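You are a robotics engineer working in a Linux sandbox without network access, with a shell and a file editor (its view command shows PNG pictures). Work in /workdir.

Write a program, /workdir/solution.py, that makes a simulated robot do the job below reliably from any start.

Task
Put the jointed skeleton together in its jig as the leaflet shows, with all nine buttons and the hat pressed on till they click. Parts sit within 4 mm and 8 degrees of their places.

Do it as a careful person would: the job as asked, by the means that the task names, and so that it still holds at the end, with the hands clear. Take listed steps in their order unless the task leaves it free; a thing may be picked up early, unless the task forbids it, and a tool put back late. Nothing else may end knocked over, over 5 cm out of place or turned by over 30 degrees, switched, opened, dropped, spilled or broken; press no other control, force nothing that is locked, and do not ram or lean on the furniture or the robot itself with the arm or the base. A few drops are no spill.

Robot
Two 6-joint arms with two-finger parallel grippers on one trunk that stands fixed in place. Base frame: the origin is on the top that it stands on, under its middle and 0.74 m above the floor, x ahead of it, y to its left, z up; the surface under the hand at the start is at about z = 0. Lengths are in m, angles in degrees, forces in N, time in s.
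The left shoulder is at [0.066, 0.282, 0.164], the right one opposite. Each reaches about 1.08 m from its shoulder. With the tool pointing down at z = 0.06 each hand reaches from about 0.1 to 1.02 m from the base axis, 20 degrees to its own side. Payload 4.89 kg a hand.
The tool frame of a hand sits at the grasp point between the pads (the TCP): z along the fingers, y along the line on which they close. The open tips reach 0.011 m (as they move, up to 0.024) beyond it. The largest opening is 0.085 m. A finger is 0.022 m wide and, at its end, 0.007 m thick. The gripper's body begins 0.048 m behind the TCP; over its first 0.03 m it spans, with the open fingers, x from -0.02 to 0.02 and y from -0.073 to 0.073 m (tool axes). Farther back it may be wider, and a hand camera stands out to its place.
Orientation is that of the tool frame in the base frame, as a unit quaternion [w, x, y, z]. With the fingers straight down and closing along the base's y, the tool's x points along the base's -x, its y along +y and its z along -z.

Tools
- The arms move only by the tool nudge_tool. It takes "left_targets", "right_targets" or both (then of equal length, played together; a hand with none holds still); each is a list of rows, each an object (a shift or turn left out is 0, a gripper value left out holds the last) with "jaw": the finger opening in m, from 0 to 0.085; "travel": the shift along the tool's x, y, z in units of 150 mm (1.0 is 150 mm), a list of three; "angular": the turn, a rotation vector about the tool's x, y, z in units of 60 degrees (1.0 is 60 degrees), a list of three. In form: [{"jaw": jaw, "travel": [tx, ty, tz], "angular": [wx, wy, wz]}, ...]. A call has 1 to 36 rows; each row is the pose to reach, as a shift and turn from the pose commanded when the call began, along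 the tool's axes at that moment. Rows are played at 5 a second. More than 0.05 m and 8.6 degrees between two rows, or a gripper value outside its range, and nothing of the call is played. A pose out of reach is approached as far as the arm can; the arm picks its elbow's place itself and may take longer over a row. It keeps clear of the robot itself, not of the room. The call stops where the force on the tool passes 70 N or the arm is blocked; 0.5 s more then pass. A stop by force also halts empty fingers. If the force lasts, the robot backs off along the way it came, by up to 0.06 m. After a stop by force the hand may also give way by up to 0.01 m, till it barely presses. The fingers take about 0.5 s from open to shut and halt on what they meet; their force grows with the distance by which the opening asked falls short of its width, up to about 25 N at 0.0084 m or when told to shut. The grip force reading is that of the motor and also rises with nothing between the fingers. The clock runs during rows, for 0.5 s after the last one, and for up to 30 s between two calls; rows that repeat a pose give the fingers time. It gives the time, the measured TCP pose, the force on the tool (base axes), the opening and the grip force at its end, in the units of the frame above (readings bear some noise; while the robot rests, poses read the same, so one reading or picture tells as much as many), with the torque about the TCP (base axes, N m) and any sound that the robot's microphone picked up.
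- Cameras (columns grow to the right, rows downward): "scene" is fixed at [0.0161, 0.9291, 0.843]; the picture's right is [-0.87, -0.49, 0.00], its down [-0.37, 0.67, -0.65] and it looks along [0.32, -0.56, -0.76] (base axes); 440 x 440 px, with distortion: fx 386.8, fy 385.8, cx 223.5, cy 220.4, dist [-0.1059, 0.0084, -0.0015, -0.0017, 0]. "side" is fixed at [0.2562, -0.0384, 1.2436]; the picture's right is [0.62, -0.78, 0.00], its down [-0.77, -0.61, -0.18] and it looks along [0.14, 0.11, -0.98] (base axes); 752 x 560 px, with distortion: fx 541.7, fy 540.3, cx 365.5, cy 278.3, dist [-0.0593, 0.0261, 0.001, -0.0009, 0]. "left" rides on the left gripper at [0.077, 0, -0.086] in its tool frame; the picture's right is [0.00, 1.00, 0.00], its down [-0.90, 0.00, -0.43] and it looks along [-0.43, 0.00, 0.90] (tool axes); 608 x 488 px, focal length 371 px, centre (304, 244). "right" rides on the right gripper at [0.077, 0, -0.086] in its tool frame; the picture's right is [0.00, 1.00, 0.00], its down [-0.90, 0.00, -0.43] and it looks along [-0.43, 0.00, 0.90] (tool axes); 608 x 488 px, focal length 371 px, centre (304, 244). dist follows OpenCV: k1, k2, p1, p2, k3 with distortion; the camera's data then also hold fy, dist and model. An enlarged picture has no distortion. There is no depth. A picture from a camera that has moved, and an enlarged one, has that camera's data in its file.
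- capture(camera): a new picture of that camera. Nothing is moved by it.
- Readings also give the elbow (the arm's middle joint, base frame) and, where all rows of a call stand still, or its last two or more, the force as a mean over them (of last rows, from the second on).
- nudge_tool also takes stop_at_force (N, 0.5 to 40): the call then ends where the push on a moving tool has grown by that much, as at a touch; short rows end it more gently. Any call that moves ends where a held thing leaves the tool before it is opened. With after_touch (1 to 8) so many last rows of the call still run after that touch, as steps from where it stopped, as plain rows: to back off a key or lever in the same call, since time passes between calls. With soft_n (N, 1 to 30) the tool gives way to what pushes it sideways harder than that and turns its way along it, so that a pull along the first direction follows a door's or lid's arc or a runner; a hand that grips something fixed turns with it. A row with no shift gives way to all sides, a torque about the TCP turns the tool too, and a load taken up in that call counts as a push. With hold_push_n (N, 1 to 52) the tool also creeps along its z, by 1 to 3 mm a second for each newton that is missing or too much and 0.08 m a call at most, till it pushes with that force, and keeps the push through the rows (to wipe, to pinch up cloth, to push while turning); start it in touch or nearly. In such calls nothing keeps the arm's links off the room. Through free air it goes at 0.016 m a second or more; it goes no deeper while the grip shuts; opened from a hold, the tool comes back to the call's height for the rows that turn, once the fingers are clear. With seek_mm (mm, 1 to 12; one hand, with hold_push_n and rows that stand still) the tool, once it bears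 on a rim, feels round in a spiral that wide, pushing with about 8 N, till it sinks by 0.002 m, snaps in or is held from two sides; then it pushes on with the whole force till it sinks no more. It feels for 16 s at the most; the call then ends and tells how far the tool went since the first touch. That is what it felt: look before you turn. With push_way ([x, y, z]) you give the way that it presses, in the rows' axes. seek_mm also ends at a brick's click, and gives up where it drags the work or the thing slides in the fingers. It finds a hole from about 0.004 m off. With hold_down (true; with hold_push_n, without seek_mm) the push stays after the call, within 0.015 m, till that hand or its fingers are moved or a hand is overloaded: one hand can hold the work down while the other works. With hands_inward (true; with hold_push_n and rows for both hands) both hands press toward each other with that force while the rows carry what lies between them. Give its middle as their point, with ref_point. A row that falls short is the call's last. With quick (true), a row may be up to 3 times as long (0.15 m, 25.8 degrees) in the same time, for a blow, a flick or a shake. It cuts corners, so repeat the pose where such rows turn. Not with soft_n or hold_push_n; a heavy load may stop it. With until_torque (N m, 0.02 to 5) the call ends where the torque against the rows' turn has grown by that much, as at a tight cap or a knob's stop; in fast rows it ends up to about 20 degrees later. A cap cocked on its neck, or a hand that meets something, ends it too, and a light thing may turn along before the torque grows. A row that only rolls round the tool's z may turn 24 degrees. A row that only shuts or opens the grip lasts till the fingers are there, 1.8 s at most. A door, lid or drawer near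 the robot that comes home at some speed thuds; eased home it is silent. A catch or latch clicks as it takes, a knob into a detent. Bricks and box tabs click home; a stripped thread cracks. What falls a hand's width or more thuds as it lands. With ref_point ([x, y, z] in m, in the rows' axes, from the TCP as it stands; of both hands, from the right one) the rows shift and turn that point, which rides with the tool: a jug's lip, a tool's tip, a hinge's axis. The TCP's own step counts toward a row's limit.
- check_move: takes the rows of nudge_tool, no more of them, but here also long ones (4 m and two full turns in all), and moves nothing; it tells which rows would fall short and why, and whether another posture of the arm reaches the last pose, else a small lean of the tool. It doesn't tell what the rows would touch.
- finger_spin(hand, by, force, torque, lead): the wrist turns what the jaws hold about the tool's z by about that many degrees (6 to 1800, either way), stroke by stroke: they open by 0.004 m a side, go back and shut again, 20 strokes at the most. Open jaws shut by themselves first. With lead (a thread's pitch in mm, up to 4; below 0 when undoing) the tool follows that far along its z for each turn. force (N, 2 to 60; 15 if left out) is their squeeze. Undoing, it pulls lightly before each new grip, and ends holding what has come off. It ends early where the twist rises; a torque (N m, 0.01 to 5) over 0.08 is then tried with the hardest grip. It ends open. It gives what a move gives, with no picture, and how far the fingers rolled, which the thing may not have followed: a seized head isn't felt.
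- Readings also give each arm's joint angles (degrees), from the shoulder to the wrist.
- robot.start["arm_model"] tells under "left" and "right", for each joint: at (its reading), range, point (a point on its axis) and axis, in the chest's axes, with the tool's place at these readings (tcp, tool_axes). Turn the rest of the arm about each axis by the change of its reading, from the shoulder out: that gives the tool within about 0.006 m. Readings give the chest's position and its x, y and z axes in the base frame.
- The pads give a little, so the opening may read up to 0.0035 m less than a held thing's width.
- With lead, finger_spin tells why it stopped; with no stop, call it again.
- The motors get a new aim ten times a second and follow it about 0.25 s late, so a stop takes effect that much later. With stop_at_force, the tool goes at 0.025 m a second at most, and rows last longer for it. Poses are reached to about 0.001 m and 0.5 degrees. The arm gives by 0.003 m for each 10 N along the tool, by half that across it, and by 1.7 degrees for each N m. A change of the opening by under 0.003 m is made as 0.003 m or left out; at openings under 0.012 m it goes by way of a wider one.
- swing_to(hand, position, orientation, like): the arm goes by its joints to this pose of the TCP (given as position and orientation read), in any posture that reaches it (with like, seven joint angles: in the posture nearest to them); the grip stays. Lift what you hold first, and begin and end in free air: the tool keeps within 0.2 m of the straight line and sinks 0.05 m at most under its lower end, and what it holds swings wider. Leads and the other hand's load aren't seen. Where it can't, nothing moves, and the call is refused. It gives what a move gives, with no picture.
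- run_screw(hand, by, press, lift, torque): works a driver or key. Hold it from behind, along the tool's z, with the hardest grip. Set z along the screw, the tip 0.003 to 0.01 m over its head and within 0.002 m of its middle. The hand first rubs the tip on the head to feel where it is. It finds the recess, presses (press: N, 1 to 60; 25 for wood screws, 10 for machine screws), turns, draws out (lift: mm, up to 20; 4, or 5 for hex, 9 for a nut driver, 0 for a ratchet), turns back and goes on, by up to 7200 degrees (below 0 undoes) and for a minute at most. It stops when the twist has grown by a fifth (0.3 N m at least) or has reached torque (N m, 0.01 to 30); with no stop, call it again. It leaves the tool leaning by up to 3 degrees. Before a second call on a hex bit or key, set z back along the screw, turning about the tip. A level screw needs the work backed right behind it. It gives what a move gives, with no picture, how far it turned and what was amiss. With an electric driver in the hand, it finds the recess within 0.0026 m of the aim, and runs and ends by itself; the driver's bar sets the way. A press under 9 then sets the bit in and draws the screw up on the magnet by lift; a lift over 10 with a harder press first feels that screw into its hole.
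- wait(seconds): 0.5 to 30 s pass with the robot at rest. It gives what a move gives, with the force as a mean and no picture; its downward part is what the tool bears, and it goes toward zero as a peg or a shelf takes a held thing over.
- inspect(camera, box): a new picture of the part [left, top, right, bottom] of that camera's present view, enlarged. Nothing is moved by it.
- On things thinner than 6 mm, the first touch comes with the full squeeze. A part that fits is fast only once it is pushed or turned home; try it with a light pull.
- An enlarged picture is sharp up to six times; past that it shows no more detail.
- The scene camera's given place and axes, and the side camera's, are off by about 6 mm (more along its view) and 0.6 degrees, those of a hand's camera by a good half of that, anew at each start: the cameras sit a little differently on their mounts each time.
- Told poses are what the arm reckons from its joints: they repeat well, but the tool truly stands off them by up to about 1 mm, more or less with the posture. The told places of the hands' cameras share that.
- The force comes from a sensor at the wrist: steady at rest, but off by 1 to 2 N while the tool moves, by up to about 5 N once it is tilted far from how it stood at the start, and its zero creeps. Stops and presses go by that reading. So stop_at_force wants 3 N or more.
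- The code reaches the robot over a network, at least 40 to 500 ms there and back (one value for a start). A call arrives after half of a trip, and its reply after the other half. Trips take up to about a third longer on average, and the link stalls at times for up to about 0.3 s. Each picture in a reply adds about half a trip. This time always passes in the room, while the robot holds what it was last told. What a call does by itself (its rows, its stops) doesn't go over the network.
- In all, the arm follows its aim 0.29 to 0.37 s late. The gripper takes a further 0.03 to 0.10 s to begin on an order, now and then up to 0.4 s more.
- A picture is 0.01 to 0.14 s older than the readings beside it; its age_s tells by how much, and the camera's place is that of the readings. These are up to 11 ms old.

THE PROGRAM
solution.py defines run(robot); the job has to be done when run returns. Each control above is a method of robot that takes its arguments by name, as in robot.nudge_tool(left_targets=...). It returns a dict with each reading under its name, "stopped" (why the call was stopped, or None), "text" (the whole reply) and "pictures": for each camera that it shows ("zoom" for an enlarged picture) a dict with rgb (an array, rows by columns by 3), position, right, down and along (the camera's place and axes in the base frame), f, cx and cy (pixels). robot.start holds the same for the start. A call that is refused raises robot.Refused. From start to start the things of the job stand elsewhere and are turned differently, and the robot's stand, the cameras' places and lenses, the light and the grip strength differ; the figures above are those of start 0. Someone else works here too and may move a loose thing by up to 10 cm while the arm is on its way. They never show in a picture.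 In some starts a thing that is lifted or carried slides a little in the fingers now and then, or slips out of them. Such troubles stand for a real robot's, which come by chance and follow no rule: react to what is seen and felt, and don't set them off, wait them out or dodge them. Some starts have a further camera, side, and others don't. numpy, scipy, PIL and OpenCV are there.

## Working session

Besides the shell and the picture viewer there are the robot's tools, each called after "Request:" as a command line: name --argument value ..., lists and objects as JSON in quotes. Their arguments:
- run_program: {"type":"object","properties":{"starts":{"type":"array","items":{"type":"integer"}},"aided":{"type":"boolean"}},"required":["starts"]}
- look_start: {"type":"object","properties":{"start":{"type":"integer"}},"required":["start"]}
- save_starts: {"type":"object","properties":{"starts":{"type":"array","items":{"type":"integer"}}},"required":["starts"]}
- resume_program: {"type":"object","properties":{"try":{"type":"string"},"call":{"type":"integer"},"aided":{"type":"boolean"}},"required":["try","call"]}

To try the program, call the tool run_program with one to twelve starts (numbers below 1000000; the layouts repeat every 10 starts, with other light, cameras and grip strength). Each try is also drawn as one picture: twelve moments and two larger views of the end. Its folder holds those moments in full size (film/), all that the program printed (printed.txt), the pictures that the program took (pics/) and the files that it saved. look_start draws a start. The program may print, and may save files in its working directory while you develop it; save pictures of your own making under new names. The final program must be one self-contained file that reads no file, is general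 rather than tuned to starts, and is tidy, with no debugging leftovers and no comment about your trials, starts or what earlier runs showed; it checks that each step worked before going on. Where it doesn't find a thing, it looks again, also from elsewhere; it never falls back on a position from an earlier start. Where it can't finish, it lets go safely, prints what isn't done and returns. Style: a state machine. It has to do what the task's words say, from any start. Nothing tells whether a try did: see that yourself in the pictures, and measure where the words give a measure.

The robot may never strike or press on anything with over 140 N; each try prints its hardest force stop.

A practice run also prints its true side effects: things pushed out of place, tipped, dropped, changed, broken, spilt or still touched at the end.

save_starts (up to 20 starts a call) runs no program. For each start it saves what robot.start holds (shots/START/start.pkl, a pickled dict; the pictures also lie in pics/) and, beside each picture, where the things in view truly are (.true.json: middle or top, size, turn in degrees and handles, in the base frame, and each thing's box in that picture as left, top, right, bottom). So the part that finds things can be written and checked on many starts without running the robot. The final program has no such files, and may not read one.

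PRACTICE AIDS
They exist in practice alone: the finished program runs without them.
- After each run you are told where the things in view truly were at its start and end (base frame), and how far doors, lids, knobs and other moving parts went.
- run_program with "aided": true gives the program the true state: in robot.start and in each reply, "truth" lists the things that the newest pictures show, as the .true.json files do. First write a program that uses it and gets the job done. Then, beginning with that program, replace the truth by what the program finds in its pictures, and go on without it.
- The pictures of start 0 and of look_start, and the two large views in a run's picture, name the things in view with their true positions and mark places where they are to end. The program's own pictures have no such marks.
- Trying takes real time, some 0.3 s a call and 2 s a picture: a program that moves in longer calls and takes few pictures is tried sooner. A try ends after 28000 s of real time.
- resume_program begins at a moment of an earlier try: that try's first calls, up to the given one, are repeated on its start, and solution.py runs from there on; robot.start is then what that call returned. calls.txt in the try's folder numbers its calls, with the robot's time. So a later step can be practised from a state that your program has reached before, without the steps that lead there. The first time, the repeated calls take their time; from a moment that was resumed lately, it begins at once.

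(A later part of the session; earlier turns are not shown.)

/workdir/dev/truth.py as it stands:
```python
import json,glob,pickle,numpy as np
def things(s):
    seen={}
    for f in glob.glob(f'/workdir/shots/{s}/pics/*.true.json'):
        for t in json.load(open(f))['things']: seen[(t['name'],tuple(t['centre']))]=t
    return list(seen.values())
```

Request:
run_program --starts '[50,51,52,53,54,55,56,57,58,59]'

```text
start 50: the program ran to its end; ended at 978 s after 614 calls; force stops 0; side effects: none; picture: runs/041_start50/film.png
truly, at the start (base frame, m): rib cage middle [0.269, 0.396, 0.011], turned -6.0 degrees; forearm bone middle [0.138, 0.618, 0.011], turned 120.0 degrees; shin bone middle [0.584, 0.629, 0.011], turned -100.0 degrees; forearm bone middle [0.328, -0.19, 0.011], turned 125.0 degrees; shin bone middle [0.445, -0.187, 0.011], turned -165.0 degrees; skull middle [0.105, -0.23, 0.007], turned -104.0 degrees; upper arm bone middle [0.34, 0.672, 0.004], turned 147.0 degrees; thigh bone middle [0.605, 0.53, 0.004], turned 122.0 degrees; upper arm bone middle [0.666, -0.343, 0.004], turned 1.0 degrees; thigh bone middle [0.639, -0.139, 0.004], turned -11.0 degrees; orange button middle [0.39, 0.371, 0.006], turned 164.0 degrees; orange button middle [0.427, 0.415, 0.006], turned 71.0 degrees; orange button middle [0.592, 0.46, 0.006], turned 11.0 degrees; orange button middle [0.449, 0.513, 0.006], turned -9.0 degrees; orange button middle [0.472, -0.414, 0.006], turned -11.0 degrees; orange button middle [0.272, -0.347, 0.006], turned -72.0 degrees
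truly, at the end (base frame, m): rib cage middle [0.345, 0.129, 0.02], turned 1.0 degrees; forearm bone middle [0.449, 0.093, 0.02], turned 14.0 degrees; shin bone middle [0.286, -0.046, 0.02], turned 6.0 degrees; forearm bone middle [0.246, 0.092, 0.02], turned -8.0 degrees; shin bone middle [0.403, -0.046, 0.02], turned -6.0 degrees; skull middle [0.344, 0.227, 0.024], turned 0.0 degrees; upper arm bone middle [0.416, 0.151, 0.021], turned 48.0 degrees; thigh bone middle [0.305, 0.028, 0.021], turned -17.0 degrees; upper arm bone middle [0.275, 0.15, 0.021], turned 133.0 degrees; thigh bone middle [0.385, 0.028, 0.021], turned 16.0 degrees; orange button middle [0.344, 0.194, 0.031], turned 162.0 degrees; orange button middle [0.198, 0.133, 0.008], turned 170.0 degrees; orange button middle [0.592, 0.46, 0.006], turned 11.0 degrees; orange button middle [0.449, 0.513, 0.006], turned -9.0 degrees; orange button middle [0.472, -0.414, 0.006], turned -11.0 degrees; orange button middle [0.272, -0.347, 0.006], turned -72.0 degrees
right shin: stopped in row 6 (left hand): the held thing left the tool; the commanded pose is now the measured one
neck button: PRACTICE DROP
left shoulder button: PRACTICE DROP
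left shoulder button: the fingers met something on the way down
Not done: left shoulder button, right shoulder button, left elbow button, right elbow button, left hip button, right hip button, left knee button, right knee button, hat.

start 51: the program ran to its end; ended at 1145 s after 765 calls; force stops 0; side effects: none; picture: runs/041_start51/film.png
truly, at the start (base frame, m): rib cage middle [0.194, 0.204, 0.011], turned 55.0 degrees; forearm bone middle [0.199, 0.431, 0.011], turned 47.0 degrees; shin bone middle [0.277, 0.343, 0.011], turned -81.0 degrees; forearm bone middle [0.307, -0.435, 0.011], turned 142.0 degrees; shin bone middle [0.62, -0.597, 0.011], turned -66.0 degrees; skull middle [0.498, -0.711, 0.007], turned -130.0 degrees; upper arm bone middle [0.403, 0.339, 0.004], turned 65.0 degrees; thigh bone middle [0.378, 0.214, 0.004], turned -137.0 degrees; upper arm bone middle [0.298, -0.715, 0.004], turned -65.0 degrees; thigh bone middle [0.57, -0.491, 0.004], turned -37.0 degrees; orange button middle [0.665, 0.193, 0.006], turned -120.0 degrees; orange button middle [0.459, 0.154, 0.006], turned 43.0 degrees; orange button middle [0.297, 0.422, 0.006], turned -138.0 degrees; orange button middle [0.451, 0.193, 0.006], turned -168.0 degrees; orange button middle [0.427, -0.465, 0.006], turned -142.0 degrees; orange button middle [0.146, -0.484, 0.006], turned 142.0 degrees
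truly, at the end (base frame, m): rib cage middle [0.296, -0.122, 0.02], turned 0.0 degrees; forearm bone middle [0.398, -0.158, 0.02], turned 13.0 degrees; shin bone middle [0.236, -0.296, 0.02], turned 6.0 degrees; forearm bone middle [0.195, -0.159, 0.02], turned -8.0 degrees; shin bone middle [0.354, -0.296, 0.02], turned -6.0 degrees; skull middle [0.295, -0.023, 0.024], turned 1.0 degrees; upper arm bone middle [0.366, -0.101, 0.021], turned 48.0 degrees; thigh bone middle [0.336, -0.222, 0.021], turned -163.0 degrees; upper arm bone middle [0.225, -0.101, 0.021], turned 132.0 degrees; thigh bone middle [0.255, -0.222, 0.021], turned -18.0 degrees; orange button middle [0.337, -0.081, 0.042], turned -180.0 degrees; orange button middle [0.2, -0.123, 0.031], turned 43.0 degrees; orange button middle [0.268, -0.184, 0.031], turned -168.0 degrees; orange button middle [0.39, -0.123, 0.031], turned 161.0 degrees; orange button middle [0.342, -0.079, 0.031], turned -105.0 degrees; orange button middle [0.146, -0.484, 0.006], turned 142.0 degrees
left upper arm: the part doesn't go down on its seat
neck button: PRACTICE DROP
right elbow button: PRACTICE DROP
right hip button: PRACTICE DROP
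right hip button: the part is no longer where it was
right hip button: the part is no longer where it was
right hip button: the part is no longer where it was
right hip button: the part is no longer where it was
right hip button: the part is no longer where it was
right hip button: the part is no longer where it was
Not done: right hip button, left knee button, right knee button, hat.

start 52: the program ran to its end; ended at 778 s after 507 calls; force stops 0; side effects: none; picture: runs/041_start52/film.png
truly, at the start (base frame, m): rib cage middle [0.238, 0.418, 0.011], turned 112.0 degrees; forearm bone middle [0.565, 0.362, 0.011], turned 147.0 degrees; shin bone middle [0.486, 0.533, 0.011], turned -122.0 degrees; forearm bone middle [0.599, -0.44, 0.011], turned -6.0 degrees; shin bone middle [0.248, -0.247, 0.011], turned 83.0 degrees; skull middle [0.168, -0.099, 0.007], turned 138.0 degrees; upper arm bone middle [0.233, 0.629, 0.004], turned -158.0 degrees; thigh bone middle [0.45, 0.403, 0.004], turned 143.0 degrees; upper arm bone middle [0.502, -0.045, 0.004], turned 173.0 degrees; thigh bone middle [0.59, -0.349, 0.004], turned 99.0 degrees; orange button middle [0.6, 0.452, 0.006], turned 163.0 degrees; orange button middle [0.355, 0.601, 0.006], turned -14.0 degrees; orange button middle [0.353, 0.538, 0.006], turned -155.0 degrees; orange button middle [0.367, 0.398, 0.006], turned 118.0 degrees; orange button middle [0.475, -0.293, 0.006], turned -151.0 degrees; orange button middle [0.238, -0.299, 0.006], turned 10.0 degrees
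truly, at the end (base frame, m): rib cage middle [0.346, 0.128, 0.02], turned 0.0 degrees; forearm bone middle [0.449, 0.092, 0.02], turned 14.0 degrees; shin bone middle [0.287, -0.047, 0.02], turned 6.0 degrees; forearm bone middle [0.245, 0.092, 0.02], turned -9.0 degrees; shin bone middle [0.403, -0.046, 0.02], turned -7.0 degrees; skull middle [0.346, 0.226, 0.024], turned 0.0 degrees; upper arm bone middle [0.276, 0.15, 0.021], turned 131.0 degrees; thigh bone middle [0.306, 0.027, 0.021], turned 163.0 degrees; upper arm bone middle [0.416, 0.149, 0.021], turned -132.0 degrees; thigh bone middle [0.386, 0.027, 0.021], turned -164.0 degrees; orange button middle [0.6, 0.452, 0.006], turned 163.0 degrees; orange button middle [0.355, 0.601, 0.006], turned -14.0 degrees; orange button middle [0.353, 0.538, 0.006], turned -155.0 degrees; orange button middle [0.367, 0.398, 0.006], turned 118.0 degrees; orange button middle [0.475, -0.293, 0.006], turned -151.0 degrees; orange button middle [0.238, -0.299, 0.006], turned 10.0 degrees
left upper arm: the part doesn't go down on its seat
right thigh: the part doesn't go down on its seat
right thigh: the part doesn't go down on its seat
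neck button: PRACTICE DROP
Not done: neck button, left shoulder button, right shoulder button, left elbow button, right elbow button, left hip button, right hip button, left knee button, right knee button, hat.

start 53: the program ran to its end; ended at 1218 s after 807 calls; force stops 0; side effects: none; picture: runs/041_start53/film.png
truly, at the start (base frame, m): rib cage middle [0.073, 0.272, 0.011], turned 73.0 degrees; forearm bone middle [0.392, 0.367, 0.011], turned 143.0 degrees; shin bone middle [0.216, 0.465, 0.011], turned -63.0 degrees; forearm bone middle [0.29, -0.264, 0.011], turned 1.0 degrees; shin bone middle [0.444, -0.493, 0.011], turned -138.0 degrees; skull middle [0.177, -0.249, 0.007], turned 158.0 degrees; upper arm bone middle [0.422, 0.566, 0.004], turned -81.0 degrees; thigh bone middle [0.615, 0.481, 0.004], turned 24.0 degrees; upper arm bone middle [0.464, -0.225, 0.004], turned -24.0 degrees; thigh bone middle [0.441, -0.384, 0.004], turned 108.0 degrees; orange button middle [0.487, 0.311, 0.006], turned -154.0 degrees; orange button middle [0.662, 0.301, 0.006], turned 15.0 degrees; orange button middle [0.474, 0.201, 0.006], turned -60.0 degrees; orange button middle [0.248, 0.385, 0.006], turned 131.0 degrees; orange button middle [0.439, 0.083, 0.006], turned 99.0 degrees; orange button middle [0.304, -0.188, 0.006], turned 149.0 degrees
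truly, at the end (base frame, m): rib cage middle [0.296, 0.079, 0.02], turned 0.0 degrees; forearm bone middle [0.195, 0.043, 0.02], turned -9.0 degrees; shin bone middle [0.236, -0.096, 0.02], turned 6.0 degrees; forearm bone middle [0.399, 0.043, 0.02], turned 14.0 degrees; shin bone middle [0.354, -0.096, 0.02], turned -6.0 degrees; skull middle [0.296, 0.177, 0.024], turned 0.0 degrees; upper arm bone middle [0.366, 0.1, 0.021], turned -132.0 degrees; thigh bone middle [0.256, -0.022, 0.021], turned -17.0 degrees; upper arm bone middle [0.226, 0.101, 0.021], turned -48.0 degrees; thigh bone middle [0.336, -0.022, 0.021], turned -163.0 degrees; orange button middle [0.296, 0.145, 0.031], turned 80.0 degrees; orange button middle [0.662, 0.301, 0.006], turned 15.0 degrees; orange button middle [0.25, 0.123, 0.031], turned -90.0 degrees; orange button middle [0.39, 0.078, 0.031], turned 100.0 degrees; orange button middle [0.236, 0.089, 0.015], turned 108.0 degrees; orange button middle [0.342, 0.122, 0.031], turned 178.0 degrees
rib cage: stopped in row 12 (right hand): the held thing left the tool; the commanded pose is now the measured one
left shin: the part is no longer where it was
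skull: the part doesn't go down on its seat
neck button: PRACTICE DROP
left hip button: PRACTICE DROP
left hip button: the fingers met something on the way down
left hip button: the fingers met something on the way down
left hip button: the fingers met something on the way down
left hip button: the fingers met something on the way down
Not done: left hip button, right hip button, left knee button, right knee button, hat.

start 54: the program ran to its end; ended at 1275 s after 792 calls; force stops 0; side effects: none; picture: runs/041_start54/film.png
truly, at the start (base frame, m): rib cage middle [0.27, 0.407, 0.011], turned -108.0 degrees; forearm bone middle [0.39, 0.622, 0.011], turned 117.0 degrees; shin bone middle [0.243, 0.562, 0.011], turned -169.0 degrees; forearm bone middle [0.584, -0.156, 0.011], turned -64.0 degrees; shin bone middle [0.459, -0.314, 0.011], turned 162.0 degrees; skull middle [0.223, -0.248, 0.007], turned -120.0 degrees; upper arm bone middle [0.583, 0.436, 0.004], turned 152.0 degrees; thigh bone middle [0.453, 0.407, 0.004], turned -31.0 degrees; upper arm bone middle [0.158, -0.069, 0.004], turned -98.0 degrees; thigh bone middle [0.359, -0.181, 0.004], turned -66.0 degrees; orange button middle [0.514, 0.508, 0.006], turned -107.0 degrees; orange button middle [0.498, 0.171, 0.006], turned -143.0 degrees; orange button middle [0.421, 0.558, 0.006], turned 73.0 degrees; orange button middle [0.523, 0.351, 0.006], turned -175.0 degrees; orange button middle [0.519, -0.024, 0.006], turned 49.0 degrees; orange button middle [0.446, -0.163, 0.006], turned 49.0 degrees
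truly, at the end (base frame, m): rib cage middle [0.325, 0.159, 0.027], turned -8.0 degrees; forearm bone middle [0.245, 0.093, 0.02], turned -9.0 degrees; shin bone middle [0.287, -0.045, 0.02], turned 5.0 degrees; forearm bone middle [0.449, 0.094, 0.02], turned 15.0 degrees; shin bone middle [0.392, -0.012, 0.026], turned -1.0 degrees; skull middle [0.355, 0.25, 0.033], turned -38.0 degrees; upper arm bone middle [0.273, 0.178, 0.029], turned 159.0 degrees; thigh bone middle [0.313, 0.069, 0.021], turned 35.0 degrees; upper arm bone middle [0.423, 0.151, 0.024], turned -69.0 degrees; thigh bone middle [0.364, 0.058, 0.024], turned 27.0 degrees; orange button middle [0.346, 0.193, 0.03], turned -137.0 degrees; orange button middle [0.17, 0.179, 0.006], turned 120.0 degrees; orange button middle [0.317, 0.386, 0.006], turned 123.0 degrees; orange button middle [0.44, 0.36, 0.008], turned 75.0 degrees; orange button middle [0.304, 0.169, 0.031], turned 46.0 degrees; orange button middle [0.364, 0.096, 0.017], turned 93.0 degrees
neck button: PRACTICE DROP
neck button: stopped in row 8 (left hand): the held thing left the tool; the commanded pose is now the measured one
left shoulder button: PRACTICE DROP
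left shoulder button: the fingers met something on the way down
left shoulder button: the part is no longer where it was
left shoulder button: the fingers met something on the way down
left shoulder button: the part doesn't lie right in the fingers
right shoulder button: PRACTICE DROP
right shoulder button: the part is no longer where it was
right shoulder button: the part is no longer where it was
right shoulder button: the part is no longer where it was
right shoulder button: the fingers met something on the way down
right shoulder button: the fingers met something on the way down
right shoulder button: the fingers met something on the way down
Not done: right shoulder button, left elbow button, right elbow button, left hip button, right hip button, left knee button, right knee button, hat.

start 55: the program ran to its end; ended at 945 s after 586 calls; force stops 0; side effects: none; picture: runs/041_start55/film.png
truly, at the start (base frame, m): rib cage middle [0.243, 0.457, 0.011], turned 150.0 degrees; forearm bone middle [0.622, 0.404, 0.011], turned 45.0 degrees; shin bone middle [0.639, 0.582, 0.011], turned -173.0 degrees; forearm bone middle [0.093, -0.269, 0.011], turned -49.0 degrees; shin bone middle [0.299, -0.36, 0.011], turned -75.0 degrees; skull middle [0.295, -0.238, 0.007], turned -37.0 degrees; upper arm bone middle [0.179, 0.643, 0.004], turned 148.0 degrees; thigh bone middle [0.481, 0.535, 0.004], turned 152.0 degrees; upper arm bone middle [0.282, -0.444, 0.004], turned -55.0 degrees; thigh bone middle [0.464, -0.217, 0.004], turned 172.0 degrees; orange button middle [0.397, 0.485, 0.006], turned -23.0 degrees; orange button middle [0.357, 0.524, 0.006], turned -82.0 degrees; orange button middle [0.449, 0.68, 0.006], turned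 119.0 degrees; orange button middle [0.498, 0.363, 0.006], turned -57.0 degrees; orange button middle [0.532, -0.26, 0.006], turned -35.0 degrees; orange button middle [0.431, -0.342, 0.006], turned -168.0 degrees
truly, at the end (base frame, m): rib cage middle [0.346, 0.128, 0.02], turned 0.0 degrees; forearm bone middle [0.245, 0.092, 0.02], turned -8.0 degrees; shin bone middle [0.286, -0.046, 0.02], turned 6.0 degrees; forearm bone middle [0.448, 0.093, 0.02], turned 12.0 degrees; shin bone middle [0.403, -0.047, 0.02], turned -6.0 degrees; skull middle [0.346, 0.226, 0.024], turned 0.0 degrees; upper arm bone middle [0.275, 0.149, 0.021], turned -49.0 degrees; thigh bone middle [0.305, 0.028, 0.021], turned 162.0 degrees; upper arm bone middle [0.416, 0.15, 0.021], turned 48.0 degrees; thigh bone middle [0.385, 0.027, 0.021], turned -164.0 degrees; orange button middle [0.3, 0.171, 0.031], turned -83.0 degrees; orange button middle [0.346, 0.193, 0.031], turned -142.0 degrees; orange button middle [0.339, 0.163, 0.025], turned 4.0 degrees; orange button middle [0.527, 0.301, 0.008], turned -156.0 degrees; orange button middle [0.532, -0.26, 0.006], turned -35.0 degrees; orange button middle [0.431, -0.342, 0.006], turned -168.0 degrees
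right shoulder button: PRACTICE DROP
right shoulder button: the part doesn't lie right in the fingers
right shoulder button: the part is no longer where it was
right shoulder button: the part is no longer where it was
right shoulder button: the part is no longer where it was
right shoulder button: the part is no longer where it was
right shoulder button: the part is no longer where it was
Not done: right shoulder button, left elbow button, right elbow button, left hip button, right hip button, left knee button, right knee button, hat.

start 56: the program ran to its end; ended at 1412 s after 932 calls; force stops 0; side effects: none; picture: runs/041_start56/film.png
truly, at the start (base frame, m): rib cage middle [0.216, 0.405, 0.011], turned 99.0 degrees; forearm bone middle [0.248, 0.626, 0.011], turned 161.0 degrees; shin bone middle [0.482, 0.48, 0.011], turned -81.0 degrees; forearm bone middle [0.292, -0.192, 0.011], turned -11.0 degrees; shin bone middle [0.504, -0.402, 0.011], turned 23.0 degrees; skull middle [0.568, -0.193, 0.007], turned -63.0 degrees; upper arm bone middle [0.489, 0.572, 0.004], turned 10.0 degrees; thigh bone middle [0.449, 0.382, 0.004], turned 27.0 degrees; upper arm bone middle [0.546, -0.273, 0.004], turned 77.0 degrees; thigh bone middle [0.404, -0.211, 0.004], turned 174.0 degrees; orange button middle [0.381, 0.382, 0.006], turned 44.0 degrees; orange button middle [0.541, 0.414, 0.006], turned -92.0 degrees; orange button middle [0.666, 0.496, 0.006], turned -164.0 degrees; orange button middle [0.613, 0.457, 0.006], turned 98.0 degrees; orange button middle [0.502, -0.323, 0.006], turned -140.0 degrees; orange button middle [0.365, -0.483, 0.006], turned 162.0 degrees
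truly, at the end (base frame, m): rib cage middle [0.344, 0.128, 0.02], turned 0.0 degrees; forearm bone middle [0.448, 0.093, 0.02], turned 14.0 degrees; shin bone middle [0.286, -0.047, 0.02], turned 6.0 degrees; forearm bone middle [0.245, 0.092, 0.02], turned -8.0 degrees; shin bone middle [0.404, -0.047, 0.02], turned -6.0 degrees; skull middle [0.345, 0.226, 0.024], turned -1.0 degrees; upper arm bone middle [0.415, 0.149, 0.021], turned -132.0 degrees; thigh bone middle [0.305, 0.027, 0.021], turned -16.0 degrees; upper arm bone middle [0.274, 0.15, 0.021], turned 132.0 degrees; thigh bone middle [0.385, 0.027, 0.021], turned -162.0 degrees; orange button middle [0.372, 0.066, 0.031], turned -47.0 degrees; orange button middle [0.345, 0.193, 0.031], turned -122.0 degrees; orange button middle [0.39, 0.171, 0.031], turned 166.0 degrees; orange button middle [0.298, 0.172, 0.031], turned 68.0 degrees; orange button middle [0.44, 0.127, 0.031], turned -111.0 degrees; orange button middle [0.316, 0.066, 0.031], turned -70.0 degrees
rib cage: the part doesn't lie right in the fingers
neck button: PRACTICE DROP
left shoulder button: PRACTICE DROP
left hip button: PRACTICE DROP
right hip button: PRACTICE DROP
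left knee button: PRACTICE DROP
right knee button: PRACTICE DROP
The skeleton is put together.

start 57: the program ran to its end; ended at 1422 s after 993 calls; force stops 0; side effects: none; picture: runs/041_start57/film.png
truly, at the start (base frame, m): rib cage middle [0.311, 0.555, 0.011], turned 42.0 degrees; forearm bone middle [0.434, 0.395, 0.011], turned -74.0 degrees; shin bone middle [0.62, 0.569, 0.011], turned -82.0 degrees; forearm bone middle [0.313, -0.232, 0.011], turned 1.0 degrees; shin bone middle [0.647, -0.24, 0.011], turned -162.0 degrees; skull middle [0.154, -0.053, 0.007], turned 100.0 degrees; upper arm bone middle [0.449, 0.502, 0.004], turned 160.0 degrees; thigh bone middle [0.527, 0.551, 0.004], turned -15.0 degrees; upper arm bone middle [0.334, -0.408, 0.004], turned 0.0 degrees; thigh bone middle [0.507, -0.318, 0.004], turned 142.0 degrees; orange button middle [0.51, 0.233, 0.006], turned -150.0 degrees; orange button middle [0.198, 0.389, 0.006], turned 3.0 degrees; orange button middle [0.683, 0.367, 0.006], turned 80.0 degrees; orange button middle [0.59, 0.484, 0.006], turned -131.0 degrees; orange button middle [0.521, -0.433, 0.006], turned 58.0 degrees; orange button middle [0.412, -0.292, 0.006], turned -170.0 degrees
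truly, at the end (base frame, m): rib cage middle [0.344, 0.128, 0.02], turned 0.0 degrees; forearm bone middle [0.245, 0.092, 0.02], turned -7.0 degrees; shin bone middle [0.287, -0.047, 0.02], turned 6.0 degrees; forearm bone middle [0.448, 0.093, 0.02], turned 14.0 degrees; shin bone middle [0.404, -0.046, 0.02], turned -6.0 degrees; skull middle [0.345, 0.226, 0.024], turned -2.0 degrees; upper arm bone middle [0.415, 0.15, 0.021], turned 48.0 degrees; thigh bone middle [0.305, 0.027, 0.021], turned -16.0 degrees; upper arm bone middle [0.274, 0.15, 0.021], turned 132.0 degrees; thigh bone middle [0.384, 0.028, 0.021], turned -162.0 degrees; orange button middle [0.249, 0.127, 0.031], turned -150.0 degrees; orange button middle [0.294, -0.012, 0.031], turned 174.0 degrees; orange button middle [0.439, 0.128, 0.031], turned -160.0 degrees; orange button middle [0.39, 0.172, 0.031], turned 91.0 degrees; orange button middle [0.344, 0.194, 0.031], turned -110.0 degrees; orange button middle [0.298, 0.172, 0.031], turned 25.0 degrees
skull: the fingers didn't close on the part
neck button: PRACTICE DROP
left shoulder button: PRACTICE DROP
right shoulder button: PRACTICE DROP
left elbow button: PRACTICE DROP
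right elbow button: PRACTICE DROP
left hip button: PRACTICE DROP
left knee button: PRACTICE DROP
hat: the part doesn't go down on its seat
The skeleton is put together.

start 58: the program ran to its end; ended at 797 s after 503 calls; force stops 0; side effects: none; picture: runs/041_start58/film.png
truly, at the start (base frame, m): rib cage middle [0.362, 0.426, 0.011], turned -91.0 degrees; forearm bone middle [0.49, 0.635, 0.011], turned 93.0 degrees; shin bone middle [0.218, 0.523, 0.011], turned -50.0 degrees; forearm bone middle [0.118, -0.099, 0.011], turned -65.0 degrees; shin bone middle [0.276, -0.395, 0.011], turned 57.0 degrees; skull middle [0.447, -0.163, 0.007], turned -29.0 degrees; upper arm bone middle [0.645, 0.468, 0.004], turned 47.0 degrees; thigh bone middle [0.486, 0.342, 0.004], turned 13.0 degrees; upper arm bone middle [0.503, -0.297, 0.004], turned -67.0 degrees; thigh bone middle [0.612, -0.432, 0.004], turned -129.0 degrees; orange button middle [0.506, 0.196, 0.006], turned -67.0 degrees; orange button middle [0.163, 0.383, 0.006], turned 88.0 degrees; orange button middle [0.309, 0.554, 0.006], turned 3.0 degrees; orange button middle [0.517, 0.423, 0.006], turned 39.0 degrees; orange button middle [0.645, -0.319, 0.006], turned -82.0 degrees; orange button middle [0.516, 0.0, 0.006], turned -122.0 degrees
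truly, at the end (base frame, m): rib cage middle [0.345, 0.129, 0.02], turned 0.0 degrees; forearm bone middle [0.449, 0.093, 0.02], turned 14.0 degrees; shin bone middle [0.286, -0.046, 0.02], turned 5.0 degrees; forearm bone middle [0.245, 0.092, 0.02], turned -8.0 degrees; shin bone middle [0.404, -0.046, 0.02], turned -6.0 degrees; skull middle [0.345, 0.227, 0.024], turned 0.0 degrees; upper arm bone middle [0.275, 0.15, 0.021], turned -48.0 degrees; thigh bone middle [0.305, 0.028, 0.021], turned -17.0 degrees; upper arm bone middle [0.416, 0.151, 0.021], turned 47.0 degrees; thigh bone middle [0.386, 0.028, 0.021], turned -163.0 degrees; orange button middle [0.506, 0.196, 0.006], turned -67.0 degrees; orange button middle [0.163, 0.383, 0.006], turned 88.0 degrees; orange button middle [0.309, 0.554, 0.006], turned 3.0 degrees; orange button middle [0.517, 0.423, 0.006], turned 39.0 degrees; orange button middle [0.645, -0.319, 0.006], turned -82.0 degrees; orange button middle [0.516, 0.0, 0.006], turned -122.0 degrees
neck button: PRACTICE DROP
Not done: neck button, left shoulder button, right shoulder button, left elbow button, right elbow button, left hip button, right hip button, left knee button, right knee button, hat.

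start 59: the program ran to its end; ended at 1300 s after 803 calls; force stops 0; side effects: none; picture: runs/041_start59/film.png
truly, at the start (base frame, m): rib cage middle [0.272, 0.412, 0.011], turned -13.0 degrees; forearm bone middle [0.513, 0.17, 0.011], turned 17.0 degrees; shin bone middle [0.669, 0.352, 0.011], turned -157.0 degrees; forearm bone middle [0.599, -0.348, 0.011], turned -35.0 degrees; shin bone middle [0.654, -0.463, 0.011], turned -72.0 degrees; skull middle [0.392, -0.211, 0.007], turned -89.0 degrees; upper arm bone middle [0.581, 0.41, 0.004], turned 35.0 degrees; thigh bone middle [0.561, 0.327, 0.004], turned 87.0 degrees; upper arm bone middle [0.291, -0.284, 0.004], turned 162.0 degrees; thigh bone middle [0.39, -0.367, 0.004], turned 97.0 degrees; orange button middle [0.49, 0.423, 0.006], turned -22.0 degrees; orange button middle [0.427, 0.34, 0.006], turned -67.0 degrees; orange button middle [0.612, 0.488, 0.006], turned 78.0 degrees; orange button middle [0.467, 0.481, 0.006], turned -135.0 degrees; orange button middle [0.174, -0.242, 0.006], turned 5.0 degrees; orange button middle [0.454, -0.297, 0.006], turned 4.0 degrees
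truly, at the end (base frame, m): rib cage middle [0.345, 0.079, 0.02], turned -1.0 degrees; forearm bone middle [0.449, 0.043, 0.02], turned 14.0 degrees; shin bone middle [0.286, -0.096, 0.02], turned 7.0 degrees; forearm bone middle [0.245, 0.043, 0.02], turned -8.0 degrees; shin bone middle [0.403, -0.096, 0.02], turned -6.0 degrees; skull middle [0.345, 0.178, 0.024], turned 0.0 degrees; upper arm bone middle [0.274, 0.101, 0.021], turned -48.0 degrees; thigh bone middle [0.384, -0.022, 0.021], turned 17.0 degrees; upper arm bone middle [0.416, 0.1, 0.021], turned -133.0 degrees; thigh bone middle [0.304, -0.022, 0.021], turned 164.0 degrees; orange button middle [0.299, 0.123, 0.031], turned -82.0 degrees; orange button middle [0.345, 0.145, 0.031], turned -97.0 degrees; orange button middle [0.391, 0.122, 0.031], turned 18.0 degrees; orange button middle [0.25, 0.078, 0.031], turned 135.0 degrees; orange button middle [0.292, -0.061, 0.031], turned 24.0 degrees; orange button middle [0.316, 0.018, 0.031], turned 4.0 degrees
left shoulder button: PRACTICE DROP
right hip button: PRACTICE DROP
left knee button: PRACTICE DROP
right knee button: PRACTICE DROP
The skeleton is put together.
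```

```bash
cd /workdir && for s in 52 58; do echo == $s; awk '/PRACTICE DROP/{f=1} f' runs/041_start$s/log.txt | cut -c1-190 | head -24; done
```

```text
== 52
!! #364 neck button: PRACTICE DROP
  #365 recover -> look_nearby
  #368 look_nearby -> choose
    pic#371 remeasure/assembly: d=[-0.61 -0.13  0.48] rot=[-0.03 -0.04  0.07] match=0.98 share=0.82
  #371 measure -> choose
[615.8s @371 909s] neck button: right at (388.9,191.5,15.1 y-0.1 t4.7) offers=0 lean=15 w=16 idle=60.0 cost=11.4 ASKEW
    pic#374 examine_button/button: d=[-3.07 -1.46  0.45] rot=[ 0. -0.  0.] match=0.24 share=1.00
    pic#377 BUTTON -> ('toppled button', '(390.6,192.9,9.7 y179.7 t0.0)', True)
[623.7s @378 924s] neck button: right at (390.6,192.9,9.7 y179.7 t0.0) offers=3 lean=30 w=16 idle=60.0 cost=3.7 ASKEW
    pic#381 examine_button/button: d=[-2.58  2.71  1.49] rot=[-0.   -0.   -0.01] match=0.28 share=1.00
    pic#384 BUTTON -> ('button', '(390.4,194.7,12.1 y179.7 t0.0)', np.True_)
[631.9s @385 936s] neck button: right at (390.4,194.7,12.1 y179.7 t0.0) offers=0 lean=0 w=16 idle=60.0 cost=9.9 ASKEW
    pic#388 examine_button/button: d=[-3.32 -0.04 -0.05] rot=[0. 0. 0.] match=0.38 share=1.00
    pic#391 BUTTON -> ('toppled button', '(390.9,192.0,10.7 y179.7 t0.0)', True)
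[640.0s @392 944s] neck button: right at (390.9,192.0,10.7 y179.7 t0.0) offers=3 lean=30 w=16 idle=60.0 cost=5.5 ASKEW
    pic#395 examine_button/button: d=[-3.22  3.03  1.86] rot=[-0. -0. -0.] match=0.22 share=1.00
    pic#398 BUTTON -> ('button', '(390.3,194.8,12.1 y179.7 t0.0)', np.True_)
[648.6s @399 956s] neck button: right at (390.3,194.8,12.1 y179.7 t0.0) offers=0 lean=0 w=16 idle=60.0 cost=9.9 ASKEW
    pic#402 examine_button/button: d=[-3.63 -0.54 -0.06] rot=[-0.    0.   -0.01] match=0.42 share=1.00
    pic#405 BUTTON -> ('toppled button', '(390.7,192.1,10.6 y179.7 t0.0)', True)
[656.8s @406 968s] neck button: right at (390.7,192.1,10.6 y179.7 t0.0) offers=3 lean=30 w=16 idle=60.0 cost=5.3 ASKEW
    pic#409 examine_button/button: d=[-3.49  3.05  2.03] rot=[-0. -0. -0.] match=0.24 share=1.00
    pic#412 BUTTON -> ('button', '(390.2,193.9,12.9 y179.7 t0.0)', np.True_)
[665.2s @413 978s] neck button: right at (390.2,193.9,12.9 y179.7 t0.0) offers=0 lean=0 w=16 idle=60.0 cost=9.9 ASKEW
== 58
!! #344 neck button: PRACTICE DROP
  #345 recover -> look_nearby
  #348 look_nearby -> choose
    pic#351 remeasure/assembly: d=[-0.19  0.32  0.22] rot=[-0.04 -0.07  0.09] match=0.97 share=0.82
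  #351 measure -> choose
[604.5s @351 850s] neck button: right at (394.0,121.2,4.1 y0.1 t4.0) offers=0 lean=0 w=16 idle=60.0 cost=18.0 ASKEW
    pic#354 examine_button/button: d=[-7.12  2.53 -0.49] rot=[-0. -0.  0.] match=0.76 share=1.00
    pic#357 BUTTON -> ('toppled button', '(391.4,121.2,8.0 y-134.9 t0.0)', True)
[612.5s @358 860s] neck button: right at (391.4,121.2,8.0 y-134.9 t0.0) offers=3 lean=30 w=16 idle=60.0 cost=4.0 ASKEW
    pic#361 examine_button/button: d=[-4.04  0.03  2.25] rot=[ 0. -0.  0.] match=0.28 share=1.00
    pic#364 BUTTON -> ('toppled button', '(391.3,121.5,7.1 y-134.9 t0.0)', True)
    #368 r n=11 [6] -> p=[399.2 113.6  35.1] F=[-0.4, -2.6, 0.1] w=0.0229  STOP
       short 2.4 side [1.04 0.02]
    #374 r n=20 [3] -> p=[511.9  89.7  24.2] F=[-2.2, 2.1, 1.9] w=0.0151  
    #375 r n=2 [3] -> p=[511.8  89.7  24.1] F=[-1.9, 2.3, 1.4] w=0.0151  STOP
  #377 turn_over -> look_nearby
  #380 look_nearby -> choose
[652.5s @380 894s] neck button: right at (533.1,91.5,12.3 y-0.5 t15.1) offers=0 lean=0 w=16 idle=60.0 cost=9.8 ASKEW
    pic#384 examine_button/button: d=[ 3.22  0.24 -0.83] rot=[0. 0. 0.] match=0.82 share=1.00
    pic#387 BUTTON -> ('toppled button', '(527.3,91.6,0.1 y90.0 t0.0)', True)
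[660.5s @388 904s] neck button: right at (527.3,91.6,0.1 y90.0 t0.0) offers=3 lean=30 w=16 idle=60.0 cost=1.8 ASKEW
    pic#391 examine_button/button: d=[-4.68 -0.16  2.58] rot=[ 0. -0.  0.] match=0.42 share=1.00
    pic#394 BUTTON -> ('toppled button', '(526.7,91.4,0.3 y-90.0 t0.0)', True)
[668.7s @395 916s] neck button: right at (526.7,91.4,0.3 y-90.0 t0.0) offers=0 lean=0 w=16 idle=60.0 cost=11.1 ASKEW
```

```bash
cd /workdir && cat dev/seg.sh dev/show.py dev/crop.py dev/mkresume.py; sed -n 1,200p dev/lib.py
```

```text
#!/bin/sh
# seg.sh RUN FROM TO
awk -v a=$2 -v b=$3 '{n=-1; if (match($0,/[#@][0-9]+/)) n=substr($0,RSTART+1,RLENGTH-1)+0; if(n>=0) cur=n; if(cur>=a&&cur<=b) print}' /workdir/runs/$1/log.txt | cut -c1-190
exec(open('/workdir/dev/lib.py').read())
# show.py run scale n...
run=sys.argv[1]; sc=float(sys.argv[2]); ims=[]
for n in sys.argv[3:]:
    r=run
    if ':' in n: r,n=n.split(':')
    p=runpic(r,int(n)); p.hidden*=0.3; im=draw(p,p.fits,labels=False); im=cv2.resize(im,(608,488)); cv2.putText(im,n,(5,20),0,0.6,(0,255,255),2); ims.append(im)
sheet(ims,min(len(ims),int(2.7/sc)),'/tmp/g.png',sc)
exec(open('/workdir/dev/lib.py').read())
# crop.py run x0 y0 x1 y1 scale n...
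run=sys.argv[1]; x0,y0,x1,y1,sc=map(int,sys.argv[2:7]); ims=[]
for n in sys.argv[7:]:
    r=run
    if ':' in n: r,n=n.split(':')
    p=runpic(r,int(n)); p.hidden*=0.3; p.rgb=255*(p.rgb/255)**0.75; im=draw(p,p.fits,scale=sc,labels=False)[y0*sc:y1*sc,x0*sc:x1*sc].copy(); cv2.putText(im,n,(5,20),0,0.6,(0,255,255),2); ims.append(im)
sheet(ims,min(len(ims),max(1,1700//ims[0].shape[1])),'/tmp/g.png')
import sys,pickle
import numpy as np
run,n=sys.argv[1],int(sys.argv[2]); n0=int(sys.argv[3]) if len(sys.argv)>3 else n
L=pickle.load(open(f'/workdir/runs/{run}/log.pkl','rb'))
if n not in L['states']: print(sorted(L['states'])); sys.exit(1)
S=L['states'][n]
def plain(x):
    if isinstance(x,np.ndarray): return x.tolist()
    if isinstance(x,dict): return {k:plain(v) for k,v in x.items()}
    if isinstance(x,(list,tuple)): return [plain(v) for v in x]
    if isinstance(x,np.generic): return x.item()
    return x
open('/tmp/resume.py','w').write(f'''
_S={plain(S)!r}
_EXTRA=None
def _PREPARE(spy):
    A=np.array; spy.n={n0}+2
    spy.start=dict(spy.start,pictures={{s:spy._r.capture(camera=s)['pictures'][s] for s in ('left','right')}})
    job=Job(spy); shapes={{s.name:s for s in [*KIT,*BACKS.values(),TOPPLED_BUTTON]}}; T=job.table
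    T.jig=A(_S['jig']); job.room.leaflet=A(_S['leaflet']); job.room.wall=_S.get('wall',0.78); T.loose=[Thing(shapes[a],A(b),*c) for a,b,*c in _S['loose']]
    T.extent=A(_S['extent']) if 'extent' in _S else np.max([t.extent for t in (T.plate,*T.loose)],0)
    T.fitted={{k:Thing(STEPS[k],A(v)) for k,v in _S['fitted'].items()}}; job.arm=job.arms[_S.get('side','left')]
    for k,a in job.arms.items(): a.correction=A(_S['corr'][k]); a.aim=A(_S['aim'][k]) if {n0==n} else a.aim
    job.begin=(lambda: _EXTRA(job)) if _EXTRA else job.choose
    return job
''')
import glob,sys,pickle,time
sys.path.insert(0,'/workdir/dev')
from truth import things as truth_things
for f in sorted(glob.glob('/workdir/src/*.py')):
    exec(compile(open(f).read(),f,'exec'))
def load(run,name,opening=0.085,corr=None):
    d=pickle.load(open(f'/workdir/runs/{run}/saved.pkl','rb'))[name]
    T=shift(*d['tcp']); T[:3,:3]=d['R']
    return Picture(d,np.eye(4) if corr is None else corr).behind(T,finger_solids(opening))
def draw(p,things,scale=1,labels=True):
    im=np.uint8(p.rgb[:,:,::-1]*(1-0.35*p.hidden[...,None])+p.hidden[...,None]*(0,60,0)).copy()
    im=cv2.resize(im,None,fx=scale,fy=scale,interpolation=cv2.INTER_CUBIC)
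    for t in things:
        for u in (p.project(apply(t.pose,t.shape.rim[::2]))+0.5)*scale-0.5:
            if 0<=u[0]<im.shape[1]-1 and 0<=u[1]<im.shape[0]-1: im[int(u[1]+.5),int(u[0]+.5)]=(0,255,0) if t.shape.name!='jig' else (255,255,0)
        if labels:
            u=p.project(t.middle)*scale; cv2.putText(im,f'{t.shape.name[:5]} {t.match:.2f}',(int(u[0]),int(u[1])),0,0.45,(0,0,255),1,cv2.LINE_AA)
    return im
def sheet(ims,cols,out,scale=1.0):
    ims=[cv2.resize(i,None,fx=scale,fy=scale,interpolation=cv2.INTER_AREA) for i in ims]
    while len(ims)%cols: ims.append(np.zeros_like(ims[0]))
    cv2.imwrite(out,np.vstack([np.hstack(ims[i:i+cols]) for i in range(0,len(ims),cols)]))
SHAPES={s.name:s for s in [*KIT,*BACKS.values(),TOPPLED_BUTTON,JIG,LEAFLET]}|{k+' print':v for k,v in PRINTS.items()}
def runpic(run,n):
    L=pickle.load(open(f'/workdir/runs/{run}/log.pkl','rb')); e=[p for p in L['pics'] if p['n']==n][0]
    fs=sorted((f for f in glob.glob(f'/workdir/runs/{run}/pics/*.png') if '/000_' not in f),key=lambda f:int(f.split('/')[-1].split('_')[0]))
    f=fs[[p['n'] for p in L['pics']].index(n)-len(L['pics'])]
    p=Picture(dict(e['data'],rgb=cv2.imread(f)[:,:,::-1]),e['corr']).behind(e['pose'],finger_solids(e['opening'])); p.tool=e['pose']; p.log=L
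    p.fits=[Thing(SHAPES[s],b) for k,l in L.get('fits',[]) if k==n for s,a,b in l]; p.before=[Thing(SHAPES[s],a) for k,l in L.get('fits',[]) if k==n for s,a,b in l]
    return p
_RUNS={}
def runpic(run,n):
    if run not in _RUNS:
        L=pickle.load(open(f'/workdir/runs/{run}/log.pkl','rb'))
        _RUNS[run]=L,sorted((f for f in glob.glob(f'/workdir/runs/{run}/pics/*.png') if '/000_' not in f),key=lambda f:int(f.split('/')[-1].split('_')[0]))
    L,fs=_RUNS[run]; i=[p['n'] for p in L['pics']].index(n); e=L['pics'][i]; f=fs[i-len(L['pics'])]
    p=Picture(dict(e['data'],rgb=cv2.imread(f)[:,:,::-1]),e['corr']).behind(e['pose'],finger_solids(e['opening'])); p.tool=e['pose']; p.log=L; p.side=e['side']; p.opening=e['opening']
    p.fits=[Thing(SHAPES[s],b) for k,l in L.get('fits',[]) if k==n for s,a,b in l]; p.before=[Thing(SHAPES[s],a) for k,l in L.get('fits',[]) if k==n for s,a,b in l]
    return p
import re
def cases(runs,pattern):
    for run in runs:
        for l in open(f'/workdir/runs/{run}/log.txt'):
            m=re.search(r'pic#(\d+) '+pattern,l)
            if m: yield run,int(m.group(1)),l.strip()
R19=['019_start%d'%s for s in (0,22,3,34,25,6,27,28,9)]
```

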